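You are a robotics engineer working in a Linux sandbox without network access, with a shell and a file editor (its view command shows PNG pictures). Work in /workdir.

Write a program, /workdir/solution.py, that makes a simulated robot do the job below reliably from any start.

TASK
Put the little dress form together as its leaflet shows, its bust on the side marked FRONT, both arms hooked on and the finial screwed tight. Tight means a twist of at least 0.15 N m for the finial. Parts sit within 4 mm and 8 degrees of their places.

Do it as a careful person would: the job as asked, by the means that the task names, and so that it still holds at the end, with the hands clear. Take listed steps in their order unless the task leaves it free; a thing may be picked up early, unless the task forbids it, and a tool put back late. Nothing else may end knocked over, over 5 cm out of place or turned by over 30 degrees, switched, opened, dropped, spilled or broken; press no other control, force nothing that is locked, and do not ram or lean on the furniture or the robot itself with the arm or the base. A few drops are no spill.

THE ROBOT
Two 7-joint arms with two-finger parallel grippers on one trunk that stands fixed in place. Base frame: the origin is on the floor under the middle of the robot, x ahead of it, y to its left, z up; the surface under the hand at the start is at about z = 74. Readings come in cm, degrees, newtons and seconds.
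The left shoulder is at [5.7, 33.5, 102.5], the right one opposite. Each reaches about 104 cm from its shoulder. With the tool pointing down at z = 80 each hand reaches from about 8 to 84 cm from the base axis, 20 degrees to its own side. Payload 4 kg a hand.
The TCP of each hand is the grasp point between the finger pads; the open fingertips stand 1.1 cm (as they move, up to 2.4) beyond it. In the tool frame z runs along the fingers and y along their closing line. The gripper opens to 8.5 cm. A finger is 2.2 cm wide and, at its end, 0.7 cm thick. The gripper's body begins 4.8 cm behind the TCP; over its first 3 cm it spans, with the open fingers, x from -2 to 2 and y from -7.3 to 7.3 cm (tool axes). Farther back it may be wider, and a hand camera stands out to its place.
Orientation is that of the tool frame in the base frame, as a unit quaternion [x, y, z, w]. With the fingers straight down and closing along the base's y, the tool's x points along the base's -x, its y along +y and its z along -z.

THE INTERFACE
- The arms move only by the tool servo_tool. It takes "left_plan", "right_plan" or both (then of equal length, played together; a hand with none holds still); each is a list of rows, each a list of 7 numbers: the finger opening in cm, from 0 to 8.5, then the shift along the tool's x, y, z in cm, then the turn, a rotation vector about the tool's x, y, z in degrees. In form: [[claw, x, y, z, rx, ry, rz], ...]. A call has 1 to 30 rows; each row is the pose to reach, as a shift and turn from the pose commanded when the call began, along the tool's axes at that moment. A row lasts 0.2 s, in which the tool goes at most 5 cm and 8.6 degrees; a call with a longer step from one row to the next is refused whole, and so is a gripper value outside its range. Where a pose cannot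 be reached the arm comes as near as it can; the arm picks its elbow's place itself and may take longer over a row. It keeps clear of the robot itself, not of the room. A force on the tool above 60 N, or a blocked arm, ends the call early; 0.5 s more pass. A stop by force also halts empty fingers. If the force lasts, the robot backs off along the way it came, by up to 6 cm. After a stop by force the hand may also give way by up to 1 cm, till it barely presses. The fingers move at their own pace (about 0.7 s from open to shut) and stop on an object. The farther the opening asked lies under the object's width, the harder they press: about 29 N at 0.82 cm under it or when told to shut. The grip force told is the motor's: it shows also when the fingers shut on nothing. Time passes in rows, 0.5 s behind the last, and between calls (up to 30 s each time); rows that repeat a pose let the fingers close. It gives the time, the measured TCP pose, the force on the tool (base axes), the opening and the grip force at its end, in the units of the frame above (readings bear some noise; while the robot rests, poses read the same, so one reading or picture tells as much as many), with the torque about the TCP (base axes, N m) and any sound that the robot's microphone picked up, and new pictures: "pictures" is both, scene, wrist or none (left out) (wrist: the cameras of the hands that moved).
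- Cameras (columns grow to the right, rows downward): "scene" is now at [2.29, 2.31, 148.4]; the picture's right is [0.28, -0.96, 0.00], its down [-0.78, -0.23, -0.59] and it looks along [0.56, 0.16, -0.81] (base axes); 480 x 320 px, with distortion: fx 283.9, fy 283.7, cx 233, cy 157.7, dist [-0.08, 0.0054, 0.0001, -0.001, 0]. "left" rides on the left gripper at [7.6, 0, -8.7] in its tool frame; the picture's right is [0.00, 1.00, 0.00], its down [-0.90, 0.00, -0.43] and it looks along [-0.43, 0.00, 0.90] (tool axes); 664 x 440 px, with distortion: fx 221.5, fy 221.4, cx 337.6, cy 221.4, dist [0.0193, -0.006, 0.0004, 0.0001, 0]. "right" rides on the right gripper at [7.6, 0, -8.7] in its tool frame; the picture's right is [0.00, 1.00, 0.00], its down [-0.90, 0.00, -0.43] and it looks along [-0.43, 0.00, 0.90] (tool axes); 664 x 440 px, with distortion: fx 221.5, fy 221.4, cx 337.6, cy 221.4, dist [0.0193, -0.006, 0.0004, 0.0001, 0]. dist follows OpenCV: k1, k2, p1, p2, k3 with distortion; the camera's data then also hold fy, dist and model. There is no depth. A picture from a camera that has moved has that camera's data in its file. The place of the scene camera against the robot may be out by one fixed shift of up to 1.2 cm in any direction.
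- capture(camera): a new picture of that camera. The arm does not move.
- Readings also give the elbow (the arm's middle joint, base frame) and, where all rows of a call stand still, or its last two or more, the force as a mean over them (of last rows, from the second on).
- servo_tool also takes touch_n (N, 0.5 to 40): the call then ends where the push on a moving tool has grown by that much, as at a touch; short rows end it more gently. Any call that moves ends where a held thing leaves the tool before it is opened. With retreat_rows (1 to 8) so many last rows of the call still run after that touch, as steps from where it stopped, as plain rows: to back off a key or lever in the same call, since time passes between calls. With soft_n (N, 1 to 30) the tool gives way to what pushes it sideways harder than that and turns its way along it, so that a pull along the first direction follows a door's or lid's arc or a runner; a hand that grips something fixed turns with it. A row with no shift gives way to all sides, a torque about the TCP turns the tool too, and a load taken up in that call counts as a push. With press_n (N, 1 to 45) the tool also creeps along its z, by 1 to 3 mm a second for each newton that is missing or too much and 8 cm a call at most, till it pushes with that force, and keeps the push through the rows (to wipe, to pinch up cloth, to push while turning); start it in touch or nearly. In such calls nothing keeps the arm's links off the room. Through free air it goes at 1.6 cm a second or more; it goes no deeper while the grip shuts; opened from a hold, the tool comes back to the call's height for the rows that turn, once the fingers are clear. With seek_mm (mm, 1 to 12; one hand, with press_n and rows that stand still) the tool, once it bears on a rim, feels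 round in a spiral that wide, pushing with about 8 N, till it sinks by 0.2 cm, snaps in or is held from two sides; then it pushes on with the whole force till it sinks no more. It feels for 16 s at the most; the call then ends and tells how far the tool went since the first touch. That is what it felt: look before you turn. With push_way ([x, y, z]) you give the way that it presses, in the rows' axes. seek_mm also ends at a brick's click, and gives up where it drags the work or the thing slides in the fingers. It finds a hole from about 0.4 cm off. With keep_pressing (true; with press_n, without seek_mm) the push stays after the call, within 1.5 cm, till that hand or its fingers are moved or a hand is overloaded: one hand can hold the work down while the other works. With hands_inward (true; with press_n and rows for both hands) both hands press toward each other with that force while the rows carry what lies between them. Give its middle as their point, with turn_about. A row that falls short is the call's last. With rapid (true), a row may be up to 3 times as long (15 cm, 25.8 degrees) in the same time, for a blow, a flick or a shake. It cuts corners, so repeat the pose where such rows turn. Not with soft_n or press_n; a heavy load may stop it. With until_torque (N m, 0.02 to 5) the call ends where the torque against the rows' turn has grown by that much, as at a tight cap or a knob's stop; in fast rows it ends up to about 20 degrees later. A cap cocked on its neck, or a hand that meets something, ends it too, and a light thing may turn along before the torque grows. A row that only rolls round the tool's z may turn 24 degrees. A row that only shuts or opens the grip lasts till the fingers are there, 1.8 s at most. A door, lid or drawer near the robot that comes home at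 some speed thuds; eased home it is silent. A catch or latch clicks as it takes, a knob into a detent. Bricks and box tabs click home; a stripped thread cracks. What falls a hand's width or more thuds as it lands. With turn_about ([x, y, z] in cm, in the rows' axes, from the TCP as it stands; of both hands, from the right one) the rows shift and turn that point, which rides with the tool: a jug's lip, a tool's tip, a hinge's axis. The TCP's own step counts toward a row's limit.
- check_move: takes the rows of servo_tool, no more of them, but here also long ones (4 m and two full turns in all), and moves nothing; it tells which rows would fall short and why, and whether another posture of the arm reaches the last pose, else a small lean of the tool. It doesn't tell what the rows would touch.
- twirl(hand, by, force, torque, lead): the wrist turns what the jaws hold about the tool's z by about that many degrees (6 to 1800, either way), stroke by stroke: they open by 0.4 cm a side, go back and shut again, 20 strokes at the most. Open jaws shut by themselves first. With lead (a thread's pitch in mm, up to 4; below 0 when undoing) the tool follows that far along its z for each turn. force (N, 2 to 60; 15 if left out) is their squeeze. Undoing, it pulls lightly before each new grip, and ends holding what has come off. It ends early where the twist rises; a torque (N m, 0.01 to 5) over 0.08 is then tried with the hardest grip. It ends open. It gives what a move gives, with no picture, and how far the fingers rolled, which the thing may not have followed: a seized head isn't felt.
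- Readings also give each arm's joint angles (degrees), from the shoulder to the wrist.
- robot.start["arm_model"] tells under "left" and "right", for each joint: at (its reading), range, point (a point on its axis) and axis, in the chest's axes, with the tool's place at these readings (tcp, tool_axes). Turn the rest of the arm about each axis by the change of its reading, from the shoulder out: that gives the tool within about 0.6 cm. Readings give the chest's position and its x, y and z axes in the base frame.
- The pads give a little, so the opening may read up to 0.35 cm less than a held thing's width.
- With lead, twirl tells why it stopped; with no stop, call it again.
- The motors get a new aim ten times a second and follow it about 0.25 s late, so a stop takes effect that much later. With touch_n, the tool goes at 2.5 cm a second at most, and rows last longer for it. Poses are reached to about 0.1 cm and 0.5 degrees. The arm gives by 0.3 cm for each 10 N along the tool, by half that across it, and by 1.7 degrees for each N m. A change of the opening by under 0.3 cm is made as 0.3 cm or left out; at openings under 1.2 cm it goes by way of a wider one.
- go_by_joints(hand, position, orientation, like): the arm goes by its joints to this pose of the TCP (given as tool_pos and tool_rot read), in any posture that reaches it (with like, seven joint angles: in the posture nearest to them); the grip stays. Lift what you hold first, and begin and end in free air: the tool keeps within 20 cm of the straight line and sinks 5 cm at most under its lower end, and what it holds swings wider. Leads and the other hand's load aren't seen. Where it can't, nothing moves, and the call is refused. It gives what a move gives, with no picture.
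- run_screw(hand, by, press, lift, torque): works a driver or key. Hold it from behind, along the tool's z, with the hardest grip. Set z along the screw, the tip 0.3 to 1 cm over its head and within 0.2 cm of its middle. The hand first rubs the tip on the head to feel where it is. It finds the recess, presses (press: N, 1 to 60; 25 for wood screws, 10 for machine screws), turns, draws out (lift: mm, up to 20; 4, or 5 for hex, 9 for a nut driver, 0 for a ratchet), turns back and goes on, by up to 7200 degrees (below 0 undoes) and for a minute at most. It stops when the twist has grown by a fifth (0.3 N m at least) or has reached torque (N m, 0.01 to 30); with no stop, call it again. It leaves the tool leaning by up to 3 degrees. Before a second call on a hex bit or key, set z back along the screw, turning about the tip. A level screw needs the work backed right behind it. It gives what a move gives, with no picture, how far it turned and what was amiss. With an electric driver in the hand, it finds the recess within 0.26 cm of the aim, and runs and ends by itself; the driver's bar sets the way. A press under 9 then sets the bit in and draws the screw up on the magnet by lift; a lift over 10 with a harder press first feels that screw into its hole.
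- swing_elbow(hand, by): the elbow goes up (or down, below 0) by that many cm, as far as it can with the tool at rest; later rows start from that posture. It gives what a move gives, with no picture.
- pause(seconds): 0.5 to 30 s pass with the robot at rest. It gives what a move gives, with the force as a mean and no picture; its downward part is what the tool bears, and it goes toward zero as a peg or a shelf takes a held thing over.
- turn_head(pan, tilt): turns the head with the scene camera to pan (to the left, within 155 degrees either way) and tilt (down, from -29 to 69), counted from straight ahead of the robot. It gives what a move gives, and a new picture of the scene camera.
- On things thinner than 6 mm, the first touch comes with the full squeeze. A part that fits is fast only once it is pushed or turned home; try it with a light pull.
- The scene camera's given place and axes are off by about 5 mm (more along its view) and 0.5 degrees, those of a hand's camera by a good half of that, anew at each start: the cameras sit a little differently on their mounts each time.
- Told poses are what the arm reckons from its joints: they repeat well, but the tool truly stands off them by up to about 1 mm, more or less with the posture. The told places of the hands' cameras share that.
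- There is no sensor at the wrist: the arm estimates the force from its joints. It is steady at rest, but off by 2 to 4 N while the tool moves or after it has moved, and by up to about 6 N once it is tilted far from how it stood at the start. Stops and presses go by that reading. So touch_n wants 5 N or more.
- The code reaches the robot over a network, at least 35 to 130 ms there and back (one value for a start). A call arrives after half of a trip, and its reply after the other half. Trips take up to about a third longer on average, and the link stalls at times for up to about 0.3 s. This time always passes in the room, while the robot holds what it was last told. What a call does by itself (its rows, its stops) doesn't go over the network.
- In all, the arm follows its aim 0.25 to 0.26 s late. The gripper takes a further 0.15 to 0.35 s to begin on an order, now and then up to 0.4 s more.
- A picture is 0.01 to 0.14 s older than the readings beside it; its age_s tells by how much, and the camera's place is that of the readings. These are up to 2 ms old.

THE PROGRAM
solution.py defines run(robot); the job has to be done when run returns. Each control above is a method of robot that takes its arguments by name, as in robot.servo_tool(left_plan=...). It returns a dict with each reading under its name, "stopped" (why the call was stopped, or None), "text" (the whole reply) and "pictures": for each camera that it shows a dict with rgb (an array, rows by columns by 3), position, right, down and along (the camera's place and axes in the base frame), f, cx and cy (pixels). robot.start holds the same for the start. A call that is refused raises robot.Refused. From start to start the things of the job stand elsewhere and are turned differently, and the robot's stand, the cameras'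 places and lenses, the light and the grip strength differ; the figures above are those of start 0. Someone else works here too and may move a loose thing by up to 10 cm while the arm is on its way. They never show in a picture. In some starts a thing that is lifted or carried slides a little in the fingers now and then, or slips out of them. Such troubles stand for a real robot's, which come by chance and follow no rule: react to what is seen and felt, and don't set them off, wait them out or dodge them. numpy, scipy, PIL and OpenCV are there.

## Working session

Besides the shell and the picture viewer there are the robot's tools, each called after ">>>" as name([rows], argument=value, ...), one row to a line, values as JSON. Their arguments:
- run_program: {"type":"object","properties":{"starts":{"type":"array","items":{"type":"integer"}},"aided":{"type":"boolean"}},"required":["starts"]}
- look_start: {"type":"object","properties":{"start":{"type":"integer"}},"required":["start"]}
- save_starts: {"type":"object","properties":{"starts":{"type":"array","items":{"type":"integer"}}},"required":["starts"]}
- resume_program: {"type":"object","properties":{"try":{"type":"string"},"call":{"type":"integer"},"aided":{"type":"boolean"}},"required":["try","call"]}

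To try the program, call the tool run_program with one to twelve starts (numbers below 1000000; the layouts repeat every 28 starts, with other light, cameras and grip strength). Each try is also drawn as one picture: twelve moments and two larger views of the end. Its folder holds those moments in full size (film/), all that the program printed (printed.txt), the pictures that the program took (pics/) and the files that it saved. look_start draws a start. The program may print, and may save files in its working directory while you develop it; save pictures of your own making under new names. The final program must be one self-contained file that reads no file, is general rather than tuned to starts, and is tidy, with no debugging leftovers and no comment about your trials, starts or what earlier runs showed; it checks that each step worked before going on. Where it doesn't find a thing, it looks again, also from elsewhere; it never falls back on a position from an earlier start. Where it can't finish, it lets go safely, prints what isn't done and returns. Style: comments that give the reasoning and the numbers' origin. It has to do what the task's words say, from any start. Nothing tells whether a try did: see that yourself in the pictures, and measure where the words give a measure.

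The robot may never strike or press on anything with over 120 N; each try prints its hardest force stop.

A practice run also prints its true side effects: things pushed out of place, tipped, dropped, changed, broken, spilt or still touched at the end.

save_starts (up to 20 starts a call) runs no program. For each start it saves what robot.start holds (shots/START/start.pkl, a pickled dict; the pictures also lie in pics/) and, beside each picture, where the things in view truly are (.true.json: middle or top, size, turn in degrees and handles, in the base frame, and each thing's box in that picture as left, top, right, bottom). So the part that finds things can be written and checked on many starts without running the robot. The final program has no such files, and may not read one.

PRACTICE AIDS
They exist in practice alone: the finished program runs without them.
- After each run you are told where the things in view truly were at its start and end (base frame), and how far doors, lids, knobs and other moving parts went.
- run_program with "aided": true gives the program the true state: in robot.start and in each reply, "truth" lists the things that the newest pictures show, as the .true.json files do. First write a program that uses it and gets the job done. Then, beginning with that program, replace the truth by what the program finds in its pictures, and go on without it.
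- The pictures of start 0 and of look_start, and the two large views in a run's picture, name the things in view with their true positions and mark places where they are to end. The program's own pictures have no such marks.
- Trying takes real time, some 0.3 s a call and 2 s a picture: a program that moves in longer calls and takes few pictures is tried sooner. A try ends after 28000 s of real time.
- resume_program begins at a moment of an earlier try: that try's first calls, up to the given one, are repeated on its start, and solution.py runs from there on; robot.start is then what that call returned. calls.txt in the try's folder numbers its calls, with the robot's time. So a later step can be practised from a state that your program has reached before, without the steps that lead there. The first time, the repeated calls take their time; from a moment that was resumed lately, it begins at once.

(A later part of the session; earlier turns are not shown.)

```bash
cd /workdir; cat src/40_rig.py src/60_plan.py
```

```text
# ---------------------------------------------------------------- moving and looking

class Slipped(Trouble):
    """The part is no longer between the fingers."""


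class Blocked(Trouble):
    """No way is found for an arm, from where the arms now stand."""


class Refusal(Trouble):
    """The robot has refused a call, and has not moved."""


class Hand:
    """One arm with its gripper and camera."""

    def __init__(self, start, name):
        self.name, self.chain = name, Chain(start, name)
        self.mount = np.zeros(6)        # the camera's true pose in its told frame
        self.aim = None                 # the pose last commanded
        self.opening = OPEN             # the opening last commanded
        self.load = None                # the Thing in its fingers,
        self.held = None                # that thing's pose in the tool frame,
        self.width = None               # its width there,
        self.final = False              # and whether the grasp is meant for fitting it
        self.update(start)
        self.aim = self.tool
        self.camera = inv(self.tool) @ View(start["pictures"][name], self.mount).told

    def update(self, reply):
        self.tool = shift(*reply[self.name + "_tool_pos"])
        self.tool[:3, :3] = Rotation.from_quat(reply[self.name + "_tool_rot"]).as_matrix()
        self.joints = np.array(reply[self.name + "_joint angles"], float)
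        self.gap = float(reply[self.name + "_grip_width"])
        self.torque = np.array(reply[self.name + "_wrist_torque"], float)

    @property
    def grasp(self):
        """How it holds its load."""
        return Grasp(inv(self.held), self.width)

    def carried(self):
        return [(self.load.solid, self.tool @ self.held)] if self.load else []

    def solids(self):
        return [(hand_at(self.gap), self.tool)] + self.carried()


# An arm as a chain of balls: (from this joint's point, to that one, the share of the way, radius). The
# elbow and the wrist are each two housings side by side, and stand out well beyond the links.
BALLS = [(a, b, share, radius) for a, b, radius in ((1, 3, 6.0), (3, 5, 5.5)) for share in np.arange(1, 7) / 7]
BALLS += [(3, 3, 0, 8.5), (5, 5, 0, 6.3)] + [(5, 6, share, 4.8) for share in (0.4, 0.7, 1)]
# Where the left hand may wait, best first; the right hand mirrors them.
PARKS = [(38, 33, 105), (48, 36, 122), (28, 50, 108), (56, 38, 110)]
TRUNK = np.array([(0, 0, z) for z in range(80, 156, 5)], float)     # the mast with the head on it


class Rig:
    """The robot, and what it knows of the table."""

    def __init__(self, robot):
        self.robot = robot
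        self.hands = {name: Hand(robot.start, name) for name in HANDS}
        self.things = {name: Thing(name, name.split()[0]) for name in
                       ("foot", "bust", "hip", "waist", "pole", "arm 1", "arm 2", "finial", "cap")}
        self.room = None
        self.dead_ends = []     # (hand, pose) to which no way was found; they are not planned again

    def other(self, hand):
        return self.hands[OTHER[hand.name]]

    def call(self, control, **arguments):
        try:
            reply = getattr(self.robot, control)(**arguments)
        except self.robot.Refused as refusal:
            raise Refusal(str(refusal)) from None
        if control != "capture":        # a picture comes without readings
            for hand in self.hands.values():
                hand.update(reply)
        return reply

    def known(self, *but):
        """(solid, pose) of the parts that are neither lost nor held."""
        return [(t.solid, t.pose) for t in self.things.values() if t.pose is not None and t not in but]

    # ------------------------------------------------------------ looking

    def view_of(self, hand, picture):
        view = View(picture, hand.mount, hand.tool, hand.gap)
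        # The camera's told place strays from the tool's by a millimetre; it is the tool that is steered.
        view.told[:3, 3] += hand.tool[:3, 3] - (view.told @ inv(hand.camera))[:3, 3]
        view.hides = [(hand_at(h.gap, with_camera=h is not hand), h.tool) for h in self.hands.values()]
        return view

    def look(self, hand):
        return self.view_of(hand, self.call("capture", camera=hand.name)["pictures"][hand.name])

    # ------------------------------------------------------------ keeping clear

    def obstacles(self, *but, beside=None):
        """Points on everything to keep clear of; with `beside`, on that hand's fellow too."""
        solids = self.known(*but) + (self.other(beside).solids() if beside else [])
        return np.vstack([self.room.clutter, skins(solids)])

    def hand_clearance(self, poses, opening, points):
        """The least distance of the hand in these poses from the points and walls, and from the table."""
        shape, least, lowest = hand_at(opening), 5.0, np.inf
        points = around(points, np.vstack([put(pose, shape.points) for pose in poses]), 3.0)
        for pose in poses:
            least = min(least, shape.distance(put(inv(pose), points), 3.0).min(initial=5.0))
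            table, walls = self.room.distance(put(pose, shape.points))
            least, lowest = min(least, walls.min()), min(lowest, table.min())
        return least, lowest

    def load_clearance(self, solid, poses, points):
        least, points = 5.0, around(points, np.vstack([put(pose, solid.points) for pose in poses]), 3.0)
        for pose in poses:
            least = min(least, solid.distance(put(inv(pose), points), 3.0).min(initial=5.0),
                        self.room.distance(put(pose, solid.points))[1].min())
        return least

    def link_clearance(self, hand, path, points, fellow=None, alone=False):
        """The least distance of the arm's links from the points, the other arm and (unless `alone`) the room."""
        def balls(chain, joints):
            at = chain.forward(joints)[1]
            return (np.vstack([at[:, a] + share * (at[:, b] - at[:, a]) for a, b, share, _ in BALLS]),
                    np.repeat([radius for *_, radius in BALLS], len(at)))
        centres, radii = balls(hand.chain, path)
        least = 5.0 if alone else min((cdist(TRUNK, centres) - radii - 12).min(),
                                      (np.minimum(*self.room.distance(centres)) - radii).min())
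        points = around(points, centres, radii.max() + 5)[::2]
        if len(points):
            distances = cKDTree(points, balanced_tree=False).query(centres, distance_upper_bound=14)[0]
            least = min(least, (distances - radii).min())
        if fellow is not None:
            theirs, their_radii = balls(self.other(hand).chain, fellow)
            tools = hand.chain.forward(path)[0]
            body = np.concatenate([put(tool, [(0, 0, -6), (0, 0, -14)]) for tool in tools])
            centres, radii = np.vstack([centres, body]), np.r_[radii, np.full(len(body), 8.0)]
            least = min(least, (cdist(centres, theirs) - radii[:, None] - their_radii).min())
        return least

    def clearance(self, hand, path, points):
        """The least room that the arm, hand and load have along a row of postures."""
        poses = hand.chain.forward(path)[0]
        least = min(self.link_clearance(hand, path, points, self.other(hand).joints),
                    *self.hand_clearance(poses, max(hand.gap, hand.opening), points))
        if hand.load:
            poses = poses @ hand.held
            least = min(least, self.load_clearance(hand.load.solid, poses, points),
                        min(put(pose, hand.load.solid.points)[:, 2].min() for pose in poses) - self.room.table)
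        return least

    # ------------------------------------------------------------ short moves

    def servo(self, hand, poses, **options):
        """Leads the tool through these poses. Gives why it stopped early, or None."""
        poses = list(poses) + [poses[-1]] * 2       # two more rows let it settle
        for first in range(0, len(poses), 30):
            part, base = poses[first:first + 30], hand.aim
            rows = [[float(hand.opening), *six(inv(base) @ pose).tolist()] for pose in part]
            stopped = self.call("servo_tool", pictures="none", **{hand.name + "_plan": rows}, **options)["stopped"]
            hand.aim = hand.tool if stopped else clean(part[-1])
            self.check_load(hand)
            if stopped:
                return stopped
        return None

    def move(self, hand, goal, step=3.0, **options):
        return self.servo(hand, between(hand.aim, goal, step), **options)

    def move_free(self, hand, goal, step=2.0):
        """A straight move on which nothing ought to be met."""
        stopped = self.move(hand, goal, step)
        distance, turned_by = gap(hand.tool, goal)
        if stopped or distance > 0.9 or turned_by > 3:
            hand.aim = hand.aim if stopped else hand.tool
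            raise Trouble(f"the {hand.name} hand ended {distance:.1f} cm short of its goal ({stopped})")

    def true_aim(self, hand, goal):
        """What to command so that the readings, which trail the aim a little, come to `goal`."""
        return placed(hand.aim @ inv(hand.tool) @ goal, goal[:3, 3] + hand.aim[:3, 3] - hand.tool[:3, 3])

    def grip(self, hand, opening):
        hand.opening = float(np.clip(opening, 0, OPEN))
        self.call("servo_tool", pictures="none", **{hand.name + "_plan": [[hand.opening] + [0.0] * 6] * 2})

    def check_load(self, hand):
        """The pads give by 0.35 cm at the most, so fingers that have shut further are empty."""
        if hand.load and hand.gap < hand.width - 0.55:
            lost, hand.load = hand.load, None
            raise Slipped(f"the {lost.name} has slipped out of the {hand.name} hand")

    # ------------------------------------------------------------ long moves

    def waypoints(self, hand, goal, scattered):
        """Both ends of a way, then the same raised or drawn back, then some scattered round those."""
        chain, nodes = hand.chain, [hand.joints, goal]
        for joints in nodes[:2]:
            tool = chain.forward(joints)[0][0]
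            home = (44, chain.side * 18, tool[2, 3]) - tool[:3, 3]
            for back, rise in ((0, 6), (0, 14), (0.3, 8), (0.6, 8), (0.6, 18), (1, 12), (1, 24), (-0.3, 10)):
                path = chain.follow(joints, between(tool, shift(*(back * home + rise * UP)) @ tool, 6.0))
                if path is not None:
                    nodes.append(path[-1])
        nodes += [np.r_[(a[:6] + b[:6]) / 2, c[6]] for a, b in zip(nodes[5:7], nodes[:-3:-1]) for c in (a, b)]
        random = np.random.default_rng(0)
        more = np.array([random.dirichlet([0.5, 0.5]) @ random.choice(nodes, 2) + random.normal(0, 12, 7)
                         for _ in range(scattered)]).reshape(-1, 7)
        return nodes + list(more[chain.within(more)])

    def route(self, hand, goal, scattered=0):
        """Postures to pass on the way to a posture: the shortest clear chain of straight lines in the joints."""
        nodes, points = self.waypoints(hand, goal, scattered), self.obstacles(beside=hand)
        rooms = [self.clearance(hand, node[None], points) for node in nodes]
        if rooms[1] < 0:
            return None
        tips = hand.chain.forward(nodes)[0][:, :3, 3]
        cost = {(a, b): 8 + np.linalg.norm(tips[a] - tips[b]) + 0.15 * np.abs(nodes[a] - nodes[b]).max()
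                for a, b in itertools.permutations(range(len(nodes)), 2) if all(k < 2 or rooms[k] > 2 for k in (a, b))}
        checked = set()
        for _ in range(300):
            best = {0: (0.0, [0])}
            for _ in range(4):
                for (a, b), length in cost.items():
                    if a in best and best[a][0] + length < best.get(b, (np.inf,))[0]:
                        best[b] = (best[a][0] + length, best[a][1] + [b])
            if 1 not in best:
                break
            order = best[1][1]
            for a, b in zip(order, order[1:]):
                if (a, b) not in checked:
                    # A way keeps 2 cm of room, or nearly as much as its ends have.
                    count = int(np.abs(nodes[a] - nodes[b]) @ (0.5, 0.5, 0.35, 0.35, 0.2, 0.2, 0.1) / 1.2) + 2
                    least = min(2.0, *(rooms[k] - 0.2 * abs(rooms[k]) - 0.1 for k in (a, b)))
                    if self.clearance(hand, np.linspace(nodes[a], nodes[b], count), points) < least:
                        del cost[a, b]
                        break
                    checked.add((a, b))
            else:
                return [nodes[k] for k in order[1:]]
        return None

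    def travel(self, hand, joints, alone=False):
        """Takes the arm to a posture. Unless it is to go `alone`, the other arm makes way if it has to."""
        if np.abs(joints - hand.joints).max() < 0.5:
            return
        stops = self.route(hand, joints)
        if stops is None and not alone and self.park(self.other(hand), np.linspace(hand.joints, joints, 12)):
            stops = self.route(hand, joints)
        stops = stops or self.route(hand, joints, 40)
        if stops is None:
            raise Blocked(f"the {hand.name} arm finds no clear way")
        for stop in stops:
            # Short legs hold the robot to the line that was checked.
            count = int((np.abs(stop - hand.joints) / (35, 35, 45, 45, 60, 45, 110)).max()) + 1
            for posture in np.linspace(hand.joints, stop, count + 1)[1:]:
                self.leg(hand, posture)

    def leg(self, hand, posture, halvings=2):
        """One move by the joints. If the robot refuses it, it is halved, and at last led by rows."""
        goal = hand.chain.forward(posture)[0][0]
        try:
            stopped = self.call("go_by_joints", hand=hand.name, position=goal[:3, 3].tolist(), like=posture.tolist(),
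                                orientation=Rotation.from_matrix(goal[:3, :3]).as_quat().tolist())["stopped"]
        except Refusal:
            if halvings:
                self.leg(hand, (hand.joints + posture) / 2, halvings - 1)
                self.leg(hand, posture, halvings - 1)
                return
            stopped = self.move(hand, goal, 0.5, touch_n=15)
        arrived = not stopped and gap(hand.tool, goal)[0] < 0.6
        hand.aim = goal if arrived else hand.tool
        self.check_load(hand)
        if not arrived:
            raise Trouble(f"the {hand.name} arm was stopped on its way ({stopped})")

    def posture_for(self, hand, poses, points, fellow=None, room=1.5):
        """A posture for the first pose from which the arm can go straight on through the others."""
        if any(tried is hand and np.less(gap(pose, poses[0]), (2.5, 12)).all() for tried, pose in self.dead_ends):
            return None
        line = through(poses)
        for joints in hand.chain.postures(poses[0])[:5]:
            path = hand.chain.follow(joints, line)
            if path is not None and self.link_clearance(hand, path, points, fellow) > room:
                return joints
        return None
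< truncated lines 289-397 >
...elf.room.table + 0.15 - tips, 0, 0.4)) @ tool
        return [shift(z=max(5.0, put(pose, solid.points)[:, 2].max() + 2.5 - tips)) @ tool, tool]

    def suits(self, thing, pose, grasp):
        """Whether the hand can come down round a part that lies like this, clear of it and of the table."""
        over, at = self.table_way(thing.solid, pose, grasp)
        room, height = self.hand_clearance(between(over, at, 1.5), grasp.width + NARROW, put(pose, thing.solid.skin))
        return at[2, 2] < -FLATTEST and room >= 0.15 and height >= 0

    def table_price(self, hand, thing, pose, grasp):
        if not self.suits(thing, pose, grasp):
            return np.inf
        way, points = self.table_way(thing.solid, pose, grasp), self.obstacles(thing)
        if self.hand_clearance(way[:1], OPEN, points)[0] < 0.5:     # over the part the hand is wide open, to look
            return np.inf
        return self.way_price(hand, way, grasp.width + NARROW, points, 0.2)

    def spare(self, thing, poses, width):
        """How much wider than a part the fingers may open on this way."""
        room = self.hand_clearance(between(*poses, 1.5), width + NARROW, self.obstacles(thing))[0]
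        return float(np.clip(NARROW + 2 * (room - 0.6), NARROW, SPARE))

    def picks(self, thing, pose, onward):
        """(guess, (hand, grasp)) for taking a part; `onward` gives the cost of what follows."""
        for hand in self.hands.values():
            for index, grasp in enumerate(GRASPS[thing.kind]):
                tool = pose @ grasp.tool
                if tool[2, 2] < -FLATTEST:
                    strain = hand.chain.strain(tool)
                    if strain < np.inf:
                        yield grasp.cost + strain + onward(hand, index), (hand, grasp)

    def snatches(self, thing):
        """Like `picks`, but across a part just as it lies, wherever its two sides are about parallel.

        It may well turn between the pads, so its width is not sure.
        """
        x, y, z = thing.middle
        for head, along in itertools.product(ALL_ROUND, (0, -1.5, 1.5, -3, 3, -4, 4)):
            frame = inv(thing.pose) @ shift(x, y, max(self.room.table + 0.2, z - 1.0)) @ turn(z=head) @ shift(x=along)
            skin = put(inv(frame), thing.solid.skin)
            halves = [skin[(np.abs(skin[:, 0] - side) < PAD / 2) & (skin[:, 2] > 0), 1] for side in (-PAD / 2, PAD / 2)]
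            if not min(map(len, halves)):
                continue
            sides = np.array([(half.min(), half.max()) for half in halves])     # under each half of the pads
            width, slant = np.ptp(sides), np.ptp(sides, axis=0).sum()
            if width + NARROW > OPEN or slant > 1.2:
                continue
            frame = frame @ shift(y=sides.min() + width / 2)
            for grasp, hand in itertools.product(grasps(frame, width, 0.3, [0], carrying((0, 20, 40, 55))),
                                                 self.hands.values()):
                yield (grasp.cost + abs(along) + width + 8 * slant + hand.chain.strain(thing.pose @ grasp.tool),
                       (hand, grasp._replace(play=0.4 * width)))

    # ------------------------------------------------------------ on the form

    def seats(self, thing):
        """The ways in which a part may sit on the form."""
        name, offset = SEATS[thing.kind]
        host = self.things[name]
        if thing.kind == "arm":
            taken = [t.pose[:3, 3] for t in self.things.values() if t.kind == "arm" and t.fitted]
            return [Seat(host, side @ offset) for side in (turn(), turn(z=180))
                    if all(np.linalg.norm((host.pose @ side @ offset)[:3, 3] - p) > SOCKET_Y for p in taken)]
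        return [Seat(host, offset @ turn(z=spin)) for spin in range(0, 360, SYMMETRY[thing.kind] or 15)]

    def form_way(self, thing, seat, tool):
        """The tool over the form, with the part seated, at the ends of a stroke, and drawn back."""
        place = seat.host.pose @ seat.offset
        seated = [place @ turn(z=s * STROKE / 2) @ tool for s in ((0, 1, -1) if thing.kind == "finial" else (0,))]
        return [shift(z=way_in(thing.kind) + ABOVE) @ seated[0], *seated, seated[-1] @ shift(z=-BACK_OFF)]

    def choose_seat(self, hand, thing, tool, width):
        """(cost, seat) for a part that is held with the tool at this pose in its frame."""
        points = self.obstacles(thing)
        ways = [(seat, self.form_way(thing, seat, tool)) for seat in self.seats(thing)]
        best = cheapest([(max(hand.chain.strain(pose) for pose in way[:-1]), (seat, way)) for seat, way in ways],
                        lambda item: self.way_price(hand, item[1], width + 1.2, points, 0.2), enough=2, patience=6)
        return best and (best[0], best[1][0])

    def seating_costs(self, thing):
        """A function that gives the cost of fitting a part with a hand and one of its grasps."""
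        @functools.lru_cache(maxsize=None)
        def cost(hand, index):
            grasp = GRASPS[thing.kind][index]
            if not SYMMETRY[thing.kind]:        # a round part: the grasp's heading does not matter
                first = next(k for k, g in enumerate(GRASPS[thing.kind]) if np.allclose(g.tool[2], grasp.tool[2]))
                if first != index:
                    return cost(hand, first)
            best = grasp.final and self.choose_seat(hand, thing, grasp.tool, grasp.width)
            return best[0] if best else np.inf
        return cost

    def choose_turner(self):
        """(hand, grasp, seat) for turning the finial where it sits."""
        finial = self.things["finial"]
        styles = {g.cost: g for g in GRASPS["finial"] if g.final}.values()
        options = [(best[0] + grasp.cost, hand, grasp, best[1]) for hand in self.hands.values() for grasp in styles
                   if (best := self.choose_seat(hand, finial, grasp.tool, grasp.width))]
        if not options:
            raise Trouble("no hand can turn the finial")
        return min(options, key=lambda option: option[0])[1:]

    @staticmethod
    def postures_along(hand, way):
        """The postures that an arm will go through, from where it is, on its way through these poses."""
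        path = hand.chain.follow(hand.joints, through([hand.tool, *way], 4.0, 15.0))
        return hand.joints if path is None else path

    # ------------------------------------------------------------ ways round

    def choose_pick(self, thing):
        """(hand, grasp): if possible one that fits the part, else one that can pass it on."""
        seating = self.seating_costs(thing)

        def price(item):
            return self.table_price(item[0], thing, thing.pose, item[1])

        def price_with(onward):
            def total(item):
                cost = price(item)
                best = cost < np.inf and onward(item[0], thing, item[1], seating)
                return cost + best[0] if best else np.inf
            return total

        def detours(_, index):
            return DETOUR * (1 if can_rest(thing.kind, GRASPS[thing.kind][index]) else 3)

        best = cheapest(self.picks(thing, thing.pose, seating), price)
        for count, onward in enumerate([self.choose_hand_over] * (thing.kind == "arm") + [self.choose_spot], 1):
            if best is None or best[0] > count * (DETOUR + 3):
                detour = cheapest(self.picks(thing, thing.pose, detours), price_with(onward), enough=2, patience=120)
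                best = min(filter(None, (best, detour)), key=lambda b: b[0], default=None)
        best = best or cheapest(self.snatches(thing), price, patience=400)
        if best is None:
            thing.pose = None       # perhaps it lies otherwise than is thought: it is looked at again
            raise Trouble(f"no way is found to take the {thing.name}")
        return best[1]

    def with_hand_over(self, thing, seating):
        """Like `seating`, but an arm, which never lies as it must be held, may change hands first."""
        finals = [index for index, grasp in enumerate(GRASPS[thing.kind]) if grasp.final]
        if thing.kind != "arm":
            return seating
        return lambda hand, _: DETOUR + min(seating(self.other(hand), index) for index in finals)

    def choose_spot(self, hand, thing, grasp, seating=None):
        """(cost, pose): where to put a part down; with `seating`, so that it can then be taken the right way."""
        def ways_up(fallen):
            poses = [shift(z=self.room.table) @ resting(thing.kind, down) for down in rests(thing.kind, fallen)]
            return [pose for pose in poses if self.suits(thing, shift(x=SPOTS_X[1]) @ pose, grasp)]

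        def standing_up(_, index):
            return 0 if can_rest(thing.kind, GRASPS[thing.kind][index]) else np.inf

        # A part that cannot be set the right way up from this grasp is first laid so that it can be stood up.
        usual, points = ways_up(False), self.obstacles(thing)
        onward = seating and (self.with_hand_over(thing, seating) if usual else standing_up)

        def next_guess(pose):
            return min((guess for guess, _ in self.picks(thing, pose, onward)), default=np.inf) if onward else 0

        tree, candidates = cKDTree(points[points[:, 2] < self.room.table + 12, :2]), []
        for rest, x, y, yaw in itertools.product(usual or ways_up(True), SPOTS_X, SPOTS_Y, range(0, 360, 30)):
            pose = shift(x, y) @ turn(z=yaw) @ rest
            strain = hand.chain.strain(pose @ grasp.tool)
            if strain < 3 and (room := tree.query(put(pose, thing.solid.skin[::6])[:, :2])[0].min()) > 3:
                candidates.append((strain + next_guess(pose) + 0.3 * max(0, 8 - room), pose))

        def price(pose):
            cost = self.table_price(hand, thing, pose, grasp)
            if not onward or cost == np.inf:
                return cost
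            best = cheapest(self.picks(thing, pose, onward), lambda o: self.table_price(o[0], thing, pose, o[1]), 1, 6)
            return cost + best[0] - next_guess(pose) if best else np.inf
        return cheapest(candidates, price, enough=3, patience=60)

    def choose_hand_over(self, giver, thing, grasp, seating):
        """(cost, (the giver's pose, the taker's grasp)) for passing a part from hand to hand.

        That is done low over the table, so that a part that slips has not far to fall.
        """
        taker, points, candidates = self.other(giver), self.obstacles(thing), []
        for index, theirs in enumerate(GRASPS[thing.kind]):
            if not theirs.final or seating(taker, index) == np.inf:
                continue
            across = inv(grasp.tool) @ theirs.tool
            room = self.hand_clearance_from(across, theirs.width, grasp.width)
            if room < 0.4:
                continue
            for head, tilt, roll in itertools.product((30, 60, 90), (20, 40, 60, 75), range(0, 360, 20)):
                axes = lean(-giver.chain.side * head, tilt) @ turn(z=roll)
                if (axes @ across)[2, 2] < -0.15:
                    flatness = max(axes[2, 2], (axes @ across)[2, 2]) + 1
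                    guess = theirs.cost + seating(taker, index) + max(0, 1.5 - room) + flatness
                    for place in itertools.product((43, 49), (-14, 0, 14), (85, 92)):
                        pose = placed(axes, place)
                        strain = giver.chain.strain(pose) + taker.chain.strain(pose @ across)
                        candidates.append((guess + strain + (place[2] - 85) / 7, (pose, theirs)))

        def price(item):
            pose, theirs = item
            part = pose @ inv(grasp.tool)
            ways = [pose, pose @ shift(z=-BACK_OFF)], [part @ theirs.tool @ shift(z=-BACK_OFF), part @ theirs.tool]
            if (min(min(self.hand_clearance(way, OPEN, points)) for way in ways) < 2.5
                    or self.load_clearance(thing.solid, [part], points) < 2.5):
                return np.inf
            joints = self.posture_for(giver, ways[0], points)
            return np.inf if joints is None else self.way_price(taker, ways[1], OPEN, points, 2.5, joints)
        return cheapest(candidates, price, enough=1, patience=400)

    @staticmethod
    def hand_clearance_from(across, width, fellow_width):
        """The room between two hands, as one comes to the pose `across` in the other's frame."""
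        shape, fellow = hand_at(width + SPARE), hand_at(fellow_width + 1.2).skin
        return min(shape.distance(put(inv(across @ shift(z=-back)), fellow), 3.0).min() for back in (0, 2, 4, 6))

    # ------------------------------------------------------------ where to watch from

    def viewpoint(self, watcher, way, groups, joint):
        """A pose from which the free hand sees the other one's work, square to that one's own view.

        The working hand will go through the poses `way`. Each of `groups` is a set of points of
        which a good share should be seen.
        """
        worker = self.other(watcher)
        swept = skins((hand_at(worker.gap + SPARE), pose) for pose in through(way, 4.0, 25.0))
        points = np.vstack([self.obstacles(beside=watcher), swept])
        fellow, screens = self.postures_along(worker, way), self.known() + worker.solids()
        own = unit((joint - (worker.tool @ worker.camera)[:3, 3]) * (1, 1, 0))
        candidates = []
        leans = ((20, False), (35, False), (50, False), (60, True), (78, True))
        for head, (tilt, flip), distance, rise in itertools.product(range(-135, 136, 15), leans, (16, 20, 25),
                                                                    (-18, 0, 12)):
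            axes = lean(head, tilt, flip)
            dip = np.radians(tilt + (-25.5 if flip else 25.5) + rise)   # the camera is 25.5 degrees off the fingers
            sight = put(turn(z=head), (np.sin(dip), 0, -np.cos(dip)))
            pose = placed(axes, joint - distance * sight - put(axes, watcher.camera[:3, 3]))
            candidates.append((watcher.chain.strain(pose) + 4 * (unit(sight * (1, 1, 0)) @ own) ** 2
                               + distance / 6 + 3 * sight[2] ** 2, pose))

        def price(pose):
            if min(self.hand_clearance([pose], OPEN, points)) < 2.9:
                return np.inf
            camera, cost = pose @ watcher.camera, 0.0
            for group in groups:
                local, rays = put(inv(camera), group), group - camera[:3, 3]
                depth = np.linalg.norm(rays, axis=1)
                seen = (np.abs(local[:, :2]) < local[:, 2:] * (1.3, 0.9)).all(1)
                for solid, at in screens + [(hand_at(OPEN, with_camera=False), pose)]:
                    seen &= solid.hit(put(inv(at), camera[:3, 3]), rays / depth[:, None] @ at[:3, :3])[0] > depth - 0.5
                cost -= np.log(min(1.0, 0.05 + 2 * seen.mean()))
            return np.inf if self.posture_for(watcher, [pose], points, fellow) is None else cost
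        best = cheapest(candidates, price, enough=40, patience=600)
```

```bash
cd /workdir; cat src/70_work.py
```

```text
# ---------------------------------------------------------------- handling the parts

TOUCH = 7.0         # N; the force reading wanders by up to 4 N on the move
ENTRY = 0.7         # a part is lined up this far over its entry
TIGHT = 0.15        # N m, from the task
PRESS = 0.65        # aiming this much too low presses with some 6.5 N, so that the foot does not turn along


def proves_tight(twists):
    """A measured twist scatters by 0.02 N m, and now and then by 0.1: so one near the mark needs a second."""
    return max(twists) > TIGHT + 0.1 or sum(twist > TIGHT + 0.02 for twist in twists) > 1


class Fitter(Planner):
    """Takes the parts and puts them on the form."""

    tight = False

    def close_on(self, hand, grasp):
        """Shuts the fingers, and tells whether they stopped at the part's width."""
        self.grip(hand, 0.0)
        return abs(hand.gap - grasp.width + 0.1) < grasp.play

    def take_charge(self, hand, thing, held, final):
        hand.load, hand.held, hand.width, hand.final, thing.pose = thing, held, hand.gap, final, None

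    def let_go(self, hand, spare=NARROW):
        """Opens the fingers. Gives the part and the pose in which it was left."""
        thing, pose, hand.load = hand.load, hand.tool @ hand.held, None
        self.grip(hand, hand.width + spare)
        return thing, pose

    def pick(self, thing, hand, grasp):
        before, (over, at) = thing.pose, self.table_way(thing.solid, thing.pose, grasp)
        self.grip(hand, OPEN)
        self.go_to(hand, over, at)
        self.servo(hand, [hand.aim])
        try:
            self.recheck(self.look(hand), thing)
        finally:
            if thing.pose is None:      # should it turn up in the same place, this view has misled
                self.dead_ends.append((hand, over))
        if np.linalg.norm(thing.middle - put(before, thing.solid.middle)) > 0.6:
            raise Moved(f"the {thing.name} has shifted")
        over, at = self.table_way(thing.solid, thing.pose, grasp)
        opening = grasp.width + self.spare(thing, (over, at), grasp.width)
        self.grip(hand, opening)
        self.move_free(hand, self.true_aim(hand, over))
        up = hand.aim
        stopped = self.move(hand, shift(z=at[2, 3] - hand.tool[2, 3]) @ up, 0.4, touch_n=TOUCH)
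        if (stopped and hand.tool[2, 3] > at[2, 3] + 0.3) or not self.close_on(hand, grasp):
            found = "met something on the way down" if stopped else f"shut to {hand.gap:.1f} cm"
            on_edge = thing.kind == "pole" and abs(hand.gap - np.sqrt(2)) < 0.2      # its shaft's diagonal
            thing.pose = thing.pose @ turn(z=45) if on_edge else None
            self.dead_ends.append((hand, over))
            self.grip(hand, opening)
            self.move_free(hand, up)
            raise Moved(f"the fingers {found} at the {thing.name}")
        self.take_charge(hand, thing, inv(at) @ thing.pose, grasp.final)
        self.move_free(hand, up, 1.0)
        self.check_grasp(hand, [self.look(hand)])

    def put_down(self, hand, pose):
        thing = hand.load
        over, at = self.table_way(thing.solid, pose, hand.grasp)
        self.go_to(hand, over, at)
        up = hand.aim
        if not self.move(hand, shift(z=0.6) @ at, 0.5, touch_n=TOUCH):
            self.move(hand, shift(z=-0.15) @ at, 0.1, touch_n=TOUCH)
        _, left = self.let_go(hand, self.spare(thing, (over, at), hand.width))
        thing.pose = placed(pose, (*left[:2, 3], pose[2, 3]))
        self.move_free(hand, up, 1.0)
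        self.grip(hand, OPEN)
        self.recheck(self.look(hand), thing)

    def set_aside(self, hand):
        """Puts the load down wherever there is room for it."""
        best = self.choose_spot(hand, hand.load, hand.grasp)
        if best is None:
            raise Trouble(f"no place is found for the {hand.load.name}")
        self.put_down(hand, best[1])

    def hand_over(self, giver, pose, grasp):
        thing, taker = giver.load, self.other(giver)
        self.go_to(giver, pose, pose @ shift(z=-BACK_OFF))
        self.grip(taker, OPEN)
        at = giver.tool @ giver.held @ grasp.tool
        self.go_to(taker, at @ shift(z=-BACK_OFF), at, fellow=giver.joints)
        self.servo(taker, [taker.aim])
        if not self.check_grasp(giver, [self.look(giver), self.look(taker)]):
            raise Trouble(f"the {thing.name} is not seen as it should sit in the hand")
        self.take_hold(taker, thing, grasp, giver.tool @ giver.held @ grasp.tool)
        _, part = self.let_go(giver)
        self.take_charge(taker, thing, inv(taker.tool) @ part, grasp.final)
        self.move_free(giver, giver.aim @ shift(z=-BACK_OFF), 1.0)
        self.grip(giver, OPEN)
        self.check_grasp(taker, [self.look(taker), self.look(giver)])
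        self.park(giver)

    # ------------------------------------------------------------ at the form

    def watch(self, worker, way, joint, *groups):
        """Brings the free hand's camera to where it sees the form, and these groups of points at a joint."""
        watcher = self.other(worker)
        groups = (*groups, skins((t.solid, t.pose) for t in self.things.values() if t.fitted))
        pose = self.viewpoint(watcher, way, [group[::len(group) // 60 + 1] for group in groups], joint)
        if pose is None:
            raise Trouble("the free hand finds no place to watch from")
        self.grip(watcher, OPEN)
        self.go_to(watcher, pose, fellow=worker.joints)
        self.servo(watcher, [watcher.aim])

    def attend(self, hand, seat):
        """Brings the part over its seat, and the other hand's camera to the side of it."""
        thing = hand.load
        way = self.form_way(thing, seat, inv(hand.held))
        self.go_to(hand, *way)
        joint = (seat.host.pose @ seat.offset)[:3, 3]
        if thing.kind not in ("pole", "arm"):       # all others first meet the pole's top
            joint = joint + way_in(thing.kind) * UP
        host = put(seat.host.pose, seat.host.solid.skin)
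        entry = host[np.argsort(np.linalg.norm(host - joint, axis=1))[:120]]
        self.watch(hand, way, joint, skins(hand.carried()), entry)

    def line_up(self, hand, seat):
        """Steers the part to stand just over its entry. Gives the way from there to the seat."""
        thing, watcher, planned = hand.load, self.other(hand), hand.held
        for attempt in range(5):
            views = [self.look(hand), self.look(watcher)]
            self.measure(views, seat.host, hand)
            place, part = seat.host.pose @ seat.offset, hand.tool @ hand.held
            if thing.kind in FRONTED and not attempt and better_reversed(thing.solid, part, views, self.known()) > 0.03:
                hand.held = hand.held @ turn(z=180)
                raise Moved(f"the {thing.name} faces the other way")
            slid, turned_by = gap(planned, hand.held)
            if slid > 0.6 or turned_by > 6:
                raise Moved(f"the {thing.name} has shifted in the fingers")
            goal = place @ shift(z=way_in(thing.kind) + ENTRY)
            tip = (0, 0, -PEG if thing.kind == "arm" else 0)
            miss = put(goal, tip) - put(part, tip)
            self.note("miss", thing, miss, gap(part, goal))
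            # The arm itself lands within about half a millimetre, so the demand eases as it tries.
            if np.linalg.norm(miss[:2]) < 0.05 + 0.025 * attempt and abs(miss[2]) < 0.3 and gap(part, goal)[1] < 1:
                return place[:3, 3] - part[:3, 3]
            if np.linalg.norm(miss) > ABOVE + 1.5:
                break
            self.move_free(hand, self.true_aim(hand, goal @ inv(hand.held)), 0.5)
        raise Moved(f"the {thing.name} does not come into line with the form")

    def press_home(self, hand, way):
        """Feels its way down, slowly at the entry and at the seat. Gives the height still left."""
        start, top, depth = hand.aim, hand.tool[2, 3], -way[2]
        stages = [(2.2, 0.1), (depth - 0.5, 0.5)] if depth > 3.5 else []
        for down, step in stages + [(depth + 0.4, 0.1)]:
            if self.move(hand, shift(*(way * down / depth)) @ start, step, touch_n=2 * TOUCH):
                break
        left = hand.tool[2, 3] - (top - depth)
        if left < 0.25:
            self.move(hand, shift(z=-0.6) @ hand.aim, 0.05, touch_n=12)
        return left

    def start_thread(self, hand, way):
        """Sets the finial on its stud and gives it a first turn. Gives its height over the thread's start."""
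        pole = self.things["pole"]
        # The arm yields by 0.75 mm a newton, so aiming 3 mm too low presses with 4 N.
        self.move(hand, shift(*(way + (THREAD - 0.3) * UP)) @ hand.aim, 0.1, touch_n=2 * TOUCH)
        axis = shift(*(hand.tool @ hand.held)[:3, 3])
        self.stroke(hand, axis, inv(axis) @ hand.aim, 0, -STROKE / 2)
        self.measure([self.look(hand), self.look(self.other(hand))], pole, hand)
        return (inv(pole.pose @ SEATS["finial"][1]) @ hand.tool @ hand.held)[2, 3] - THREAD

    def insert(self, hand, seat):
        thing, watcher = hand.load, self.other(hand)
        lower, over = (self.start_thread, THREAD) if thing.kind == "finial" else (self.press_home, 0.0)
        # A section that binds on the square shaft would lift the pole if drawn back. Let go, it slides home.
        near_enough = 0.12 if over else max(0.25, way_in(thing.kind) - (POLE_TOP - SHAFT) - 0.5)
        self.attend(hand, seat)
        for _ in range(3):
            way, start = self.line_up(hand, seat), hand.aim
            try:
                left = lower(hand, way)
            except Slipped as trouble:      # once on the pole it may well have slid home: that is seen below
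                print(f"On the form {trouble}.")
                self.grip(hand, hand.width + 1.2)
                break
            self.note("lowered", thing, left, hand.force)
            if left < near_enough:
                self.let_go(hand)
                break
            self.move_free(hand, placed(hand.aim, start[:3, 3]), 0.5)
            self.move_free(hand, start)
        else:
            self.move_free(hand, shift(z=ABOVE) @ start)
            raise Trouble(f"the {thing.name} sticks {left:.1f} cm over its place")
        # The pole is the same on all four sides, so its frame is made to follow the foot's.
        offset = SEATS["pole"][1] if thing.kind == "pole" else seat.offset
        thing.pose, thing.fitted = seat.host.pose @ offset @ shift(z=over), True
        self.move_free(hand, hand.aim @ shift(z=-BACK_OFF), 1.0)
        self.grip(hand, OPEN)
        if not self.measure([self.look(hand), self.look(watcher)], thing):
            thing.pose, thing.fitted = None, False
            raise Moved(f"the {thing.name} is not seen on the form")
        self.park(watcher)      # it came last, so it leaves first: else the arms may shut each other in

    # ------------------------------------------------------------ screwing the finial down

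    def stroke(self, hand, axis, tool, first, last):
        """Swings the tool round the z of `axis`. Twirl would need an upright hand, which is out of reach."""
        spins = np.linspace(first, last, int(abs(last - first) / 8.4) + 2)[1:]
        self.servo(hand, [axis @ turn(z=spin) @ tool for spin in spins])

    def take_hold(self, hand, thing, grasp, at):
        """Moves in along the fingers to the pose `at`, and shuts them on a part of the form."""
        self.grip(hand, grasp.width + SPARE)
        self.move_free(hand, self.true_aim(hand, at @ shift(z=-BACK_OFF + 1.5)))
        if self.move(hand, self.true_aim(hand, at), 0.4, touch_n=TOUCH) or not self.close_on(hand, grasp):
            self.draw_back(hand, grasp.width + SPARE, at)
            raise Trouble(f"the {hand.name} hand did not get hold of the {thing.name}")

    def draw_back(self, hand, opening, at=None):
        self.grip(hand, opening)
        self.move_free(hand, (hand.aim if at is None else at) @ shift(z=-BACK_OFF), 1.0)
        self.grip(hand, OPEN)

    def screw_gap(self):
        """How far the finial is known to stand over its seat."""
        return (inv(self.things["pole"].pose @ SEATS["finial"][1]) @ self.things["finial"].pose)[2, 3]

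    def run_down(self, hand, grasp, seat):
        """Turns the gripped finial stroke by stroke. Gives the twists that the strokes ended against."""
        height, twists = max(0.0, self.screw_gap()), [0.0]
        axis = placed(seat.host.pose @ seat.offset, self.things["finial"].pose[:3, 3] - height * UP)
        tool = turn(z=-STROKE / 2) @ shift(z=-height) @ inv(axis) @ hand.aim
        # A stroke ends slowly: a fast arm swings past its aim, and coming back it takes the twist off.
        spins = np.r_[np.linspace(STROKE / 2, 4 - STROKE / 2, 13), np.linspace(3.2, 0, 5) - STROKE / 2]
        sink = PITCH * STROKE / 360
        for _ in range(int(height / sink) + 12):
            height = max(0.0, height - sink)
            self.servo(hand, [axis @ turn(z=spin) @ shift(z=height - PRESS) @ tool for spin in (spins[0], *spins)])
            # The torque reads up to 0.3 N m off after a move, but its drop as the fingers open is true.
            loaded = hand.torque[2]
            self.grip(hand, grasp.width + 1.0)
            twists.append(loaded - hand.torque[2])
            self.note("twist", self.things["finial"], twists[-1], height)
            if proves_tight(twists):
                break
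            self.stroke(hand, axis, shift(z=height) @ tool, -STROKE / 2, STROKE / 2)
            if not self.close_on(hand, grasp):
                break
        self.things["finial"].pose = axis @ shift(z=height)
        return twists

    def tighten(self):
        """Screws the finial down, and checks both its twist and that it has come onto the cap."""
        finial = self.things["finial"]
        hand, grasp, seat = self.choose_turner()

        def first_grip():
            return placed(seat.host.pose @ seat.offset, finial.pose[:3, 3]) @ turn(z=STROKE / 2) @ grasp.tool

        way = [first_grip() @ shift(z=-BACK_OFF), first_grip(), *self.form_way(finial, seat, grasp.tool)[3:]]
        self.go_to(hand, *way)
        self.watch(hand, way, finial.pose[:3, 3], put(finial.pose, finial.solid.skin))
        self.check_finial()
        self.take_hold(hand, finial, grasp, first_grip())
        try:
            twists = self.run_down(hand, grasp, seat)
        finally:
            self.draw_back(hand, grasp.width + 1.2)
        self.check_finial()
        self.tight = proves_tight(twists) and self.screw_gap() < 0.15
        if not self.tight:
            raise Trouble(f"the finial stands {self.screw_gap():.2f} cm over the cap and took {max(twists):.2f} N m")

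    def check_finial(self):
        finial = self.things["finial"]
        if not self.measure([self.look(hand) for hand in self.hands.values()], finial):
            finial.pose, finial.fitted = None, False
            raise Moved("the finial is not seen on the form")

    # ------------------------------------------------------------ step by step

    def done(self, thing):
        return thing.fitted and (self.tight or thing.kind != "finial")

    def find_on_form(self, thing, views):
        """Seeks a part in its place, into which it falls if it slips just over its entry."""
        for seat in self.seats(thing)[:4]:
            pose = seat.host.pose @ seat.offset @ shift(z=THREAD if thing.kind == "finial" else 0)
            fit = Fit(thing.solid, pose, pose, (0.1, 0.1, 0.3, 0.3, 0.3, 2))
            adjust([fit], views, (5, 3, 2), self.known())
            self.note("on form", thing, fit)
            if fit.seen > 25 and fit.support > 0.5:
                thing.pose, thing.fitted = fit.pose, True
                return
        raise Missing(f"the {thing.name} is not found")

    def advance(self, thing):
        """Takes a part one step further from wherever it is."""
        if self.lost() or self.astray:
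            views = self.find_lost()
            if self.astray or self.things["foot"] in self.lost():
                raise Missing("the foot is not found")
            if thing in self.lost():
                self.find_on_form(thing, views)
                return
        hand = self.holder(thing)
        if thing.fitted:
            self.tighten()
            return
        if hand is None:
            self.pick(thing, *self.choose_pick(thing))
            return
        grasp = hand.grasp
        if best := hand.final and self.choose_seat(hand, thing, grasp.tool, grasp.width):
            self.insert(hand, best[1])
        elif best := thing.kind == "arm" and self.choose_hand_over(hand, thing, grasp, self.seating_costs(thing)):
            self.hand_over(hand, *best[1])
        elif best := self.choose_spot(hand, thing, grasp, self.seating_costs(thing)):
            self.put_down(hand, best[1])
        else:
            raise Trouble(f"no way is found to go on with the {thing.name}")
```

```bash
cd /workdir; sed -n 286,350p src/40_rig.py; sed -n 1,50p src/60_plan.py; cat src/80_main.py
```

```text
            if path is not None and self.link_clearance(hand, path, points, fellow) > room:
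                return joints
        return None

    def go_to(self, hand, *poses, fellow=None):
        """Takes the tool to the first pose, in a posture that suits the others too.

        The other arm makes way, unless it holds something or has to stay in the posture `fellow`.
        """
        joints, other = self.posture_for(hand, poses, self.obstacles(), fellow), self.other(hand)
        if joints is None:      # things stand a little otherwise than when the move was planned
            joints = self.posture_for(hand, poses, self.obstacles(), fellow, 0.7)
        if joints is None:
            self.dead_ends.append((hand, poses[0]))
            raise Blocked(f"the {hand.name} arm has no posture for its next move")
        alone, ahead = fellow is not None or other.load is not None, hand.chain.follow(joints, [poses[0], *poses])
        ahead = joints[None] if ahead is None else ahead
        if not alone and self.room_beside(other, other.joints, ahead) < 2.9:
            self.park(other, ahead)
        try:
            self.travel(hand, joints, alone)
        except Blocked:
            self.dead_ends.append((hand, poses[0]))
            raise

    def room_beside(self, hand, joints, busy):
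        """The room between an empty hand's arm in this posture, and the other arm in the postures `busy`."""
        other, points = self.other(hand), put(hand.chain.forward(joints)[0][0], hand_at(OPEN).skin)
        return min(self.link_clearance(other, busy, points, joints, alone=True),
                   self.hand_clearance(other.chain.forward(busy)[0], OPEN, points)[0])

    def park(self, hand, busy=None):
        """Draws a hand back, high over the table, and out of the way of the other arm's postures `busy`.

        Tells if it had to move.
        """
        side, points, options = hand.chain.side, self.obstacles(), []
        for rank, (x, y, z) in enumerate(PARKS):
            for head in (90, 180, 270):
                pose = placed(lean(side * head, 0), (x, side * y, z))
                joints = self.posture_for(hand, [pose], points)
                if joints is not None and self.hand_clearance([pose], OPEN, points)[0] > 2.5:
                    room = 3.0 if busy is None else min(3.0, self.room_beside(hand, joints, busy))
                    options.append((10 * (2.9 - room) + rank + abs(joints[6] - hand.joints[6]) / 200, joints))
            if any(cost < rank + 1 for cost, _ in options):
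                break
        for _, joints in sorted(options, key=lambda option: option[0])[:3]:
            if np.linalg.norm(hand.chain.forward(joints)[0][0, :3, 3] - hand.tool[:3, 3]) < 3:
                return False
            with contextlib.suppress(Blocked):
                self.travel(hand, joints, alone=busy is not None)
                return True
        raise Blocked(f"the {hand.name} arm finds no way to a place to wait")

    def untangle(self):
        """Draws both arms back, first the one that can get out."""
        left, right = self.hands.values()
        try:
            self.park(left, right.joints[None])
        except Blocked:
            self.park(right, left.joints[None])
        self.park(left)
        self.park(right)


# ---------------------------------------------------------------- choosing grasps and places

SPARE = 2.0         # the fingers open by this much more than a part's width,
NARROW = 1.1        # and by this much where there is little room: five times the error of a close look
ABOVE = 2.5         # a part comes to the form this far over its entry
BACK_OFF = 6.0      # a hand that has let go draws back along its fingers by this much
DETOUR = 4.0        # what a second grasp costs, on the scale of the grasps' own costs
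STROKE = 100.0      # the finial is turned by this much at a time, which the arms manage at full stretch
SPOTS_X, SPOTS_Y = (44, 51, 58), range(-28, 29, 7)      # where parts may be put down: both hands reach well there

Seat = namedtuple("Seat", "host offset")       # a place on the form: the host's pose times the offset


def cheapest(candidates, price, enough=4, patience=150):
    """The best of (guess, item) pairs as (cost, item), or None.

    `price` gives what an item costs on top of its guess, inf if it will not do. That takes time,
    so the items are priced in the order of their guesses, till a few have turned out usable.
    """
    best, usable = None, 0
    for guess, item in sorted((c for c in candidates if c[0] < np.inf), key=lambda c: c[0])[:patience]:
        if usable == enough or (best and guess >= best[0]):
            break
        cost = guess + price(item)
        usable += cost < np.inf
        if cost < (best[0] if best else np.inf):
            best = cost, item
    return best


class Planner(Watch):
    """Works out, from what is known now, how a part can get to its place."""

    def way_price(self, hand, poses, opening, points, least=0.5, fellow=None):
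        """The price of leading a hand straight through these poses: it grows as the room shrinks."""
        room, height = self.hand_clearance(through(poses, 1.5), opening, points)
        if room < least or height < 0 or self.posture_for(hand, poses, points, fellow) is None:
            return np.inf
        return 0.6 * max(0.0, 2.9 - room) + 5 * max(0.0, 0.8 - room)

    # ------------------------------------------------------------ on the table

    def table_way(self, solid, pose, grasp):
        """The tool over a part and at it, the fingertips kept 1.5 mm off the table."""
        tool = pose @ grasp.tool
        tips = min(put(tool, pad)[:, 2].min() for _, pad in pads(grasp.width) + pads(min(OPEN, grasp.width + SPARE)))
        tool = shift(z=np.clip(self.room.table + 0.15 - tips, 0, 0.4)) @ tool
        return [shift(z=max(5.0, put(pose, solid.points)[:, 2].max() + 2.5 - tips)) @ tool, tool]

    def suits(self, thing, pose, grasp):
# ---------------------------------------------------------------- the job

PATIENCE = 20       # steps for one part; it needs two to four if nothing goes wrong


def fit_part(fitter, thing):
    """Works at a part till it is in its place. After any trouble the next step is planned afresh."""
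    failures, blocked = 0, False    # the failures count in a row, with the part in the hand
    searches = 0                    # those in vain
    for step in range(PATIENCE):
        if step % 5 == 0:           # by now things stand otherwise, so what failed may work
            fitter.dead_ends.clear()
        try:
            if blocked:
                blocked = False
                fitter.untangle()
            if failures == 3:       # it may sit otherwise than is thought: on the table it is seen afresh
                failures = 0
                fitter.set_aside(fitter.holder(thing))
            else:
                fitter.advance(thing)
        except Trouble as trouble:
            print(f"Trouble: {trouble}.")
            failures, blocked = failures + 1, isinstance(trouble, Blocked)
            searches += isinstance(trouble, Missing)
        if not fitter.holder(thing):
            failures = 0
        if fitter.done(thing) or searches > len(SHIFTS):    # by then it has looked from all its places
            break
    return fitter.done(thing)


def clear_hands(fitter):
    """Puts down what is still held, and draws both hands back."""
    for _ in range(3):
        fitter.dead_ends.clear()
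        try:
            for hand in fitter.hands.values():
                if hand.load:
                    fitter.untangle()
                    fitter.set_aside(hand)
            fitter.untangle()
            return
        except Trouble as trouble:
            print(f"Trouble in clearing the hands: {trouble}.")


def run(robot):
    fitter = Fitter(robot)
    try:
        fitter.survey()
    except Trouble as trouble:      # the parts that are still missing are sought again below
        print(f"Trouble: {trouble}.")
    left = list(itertools.dropwhile(lambda name: fit_part(fitter, fitter.things[name]), ORDER))
    clear_hands(fitter)
    print(f"Not done: {', '.join(left)}." if left else "The dress form is together, and its finial is tight.")
```

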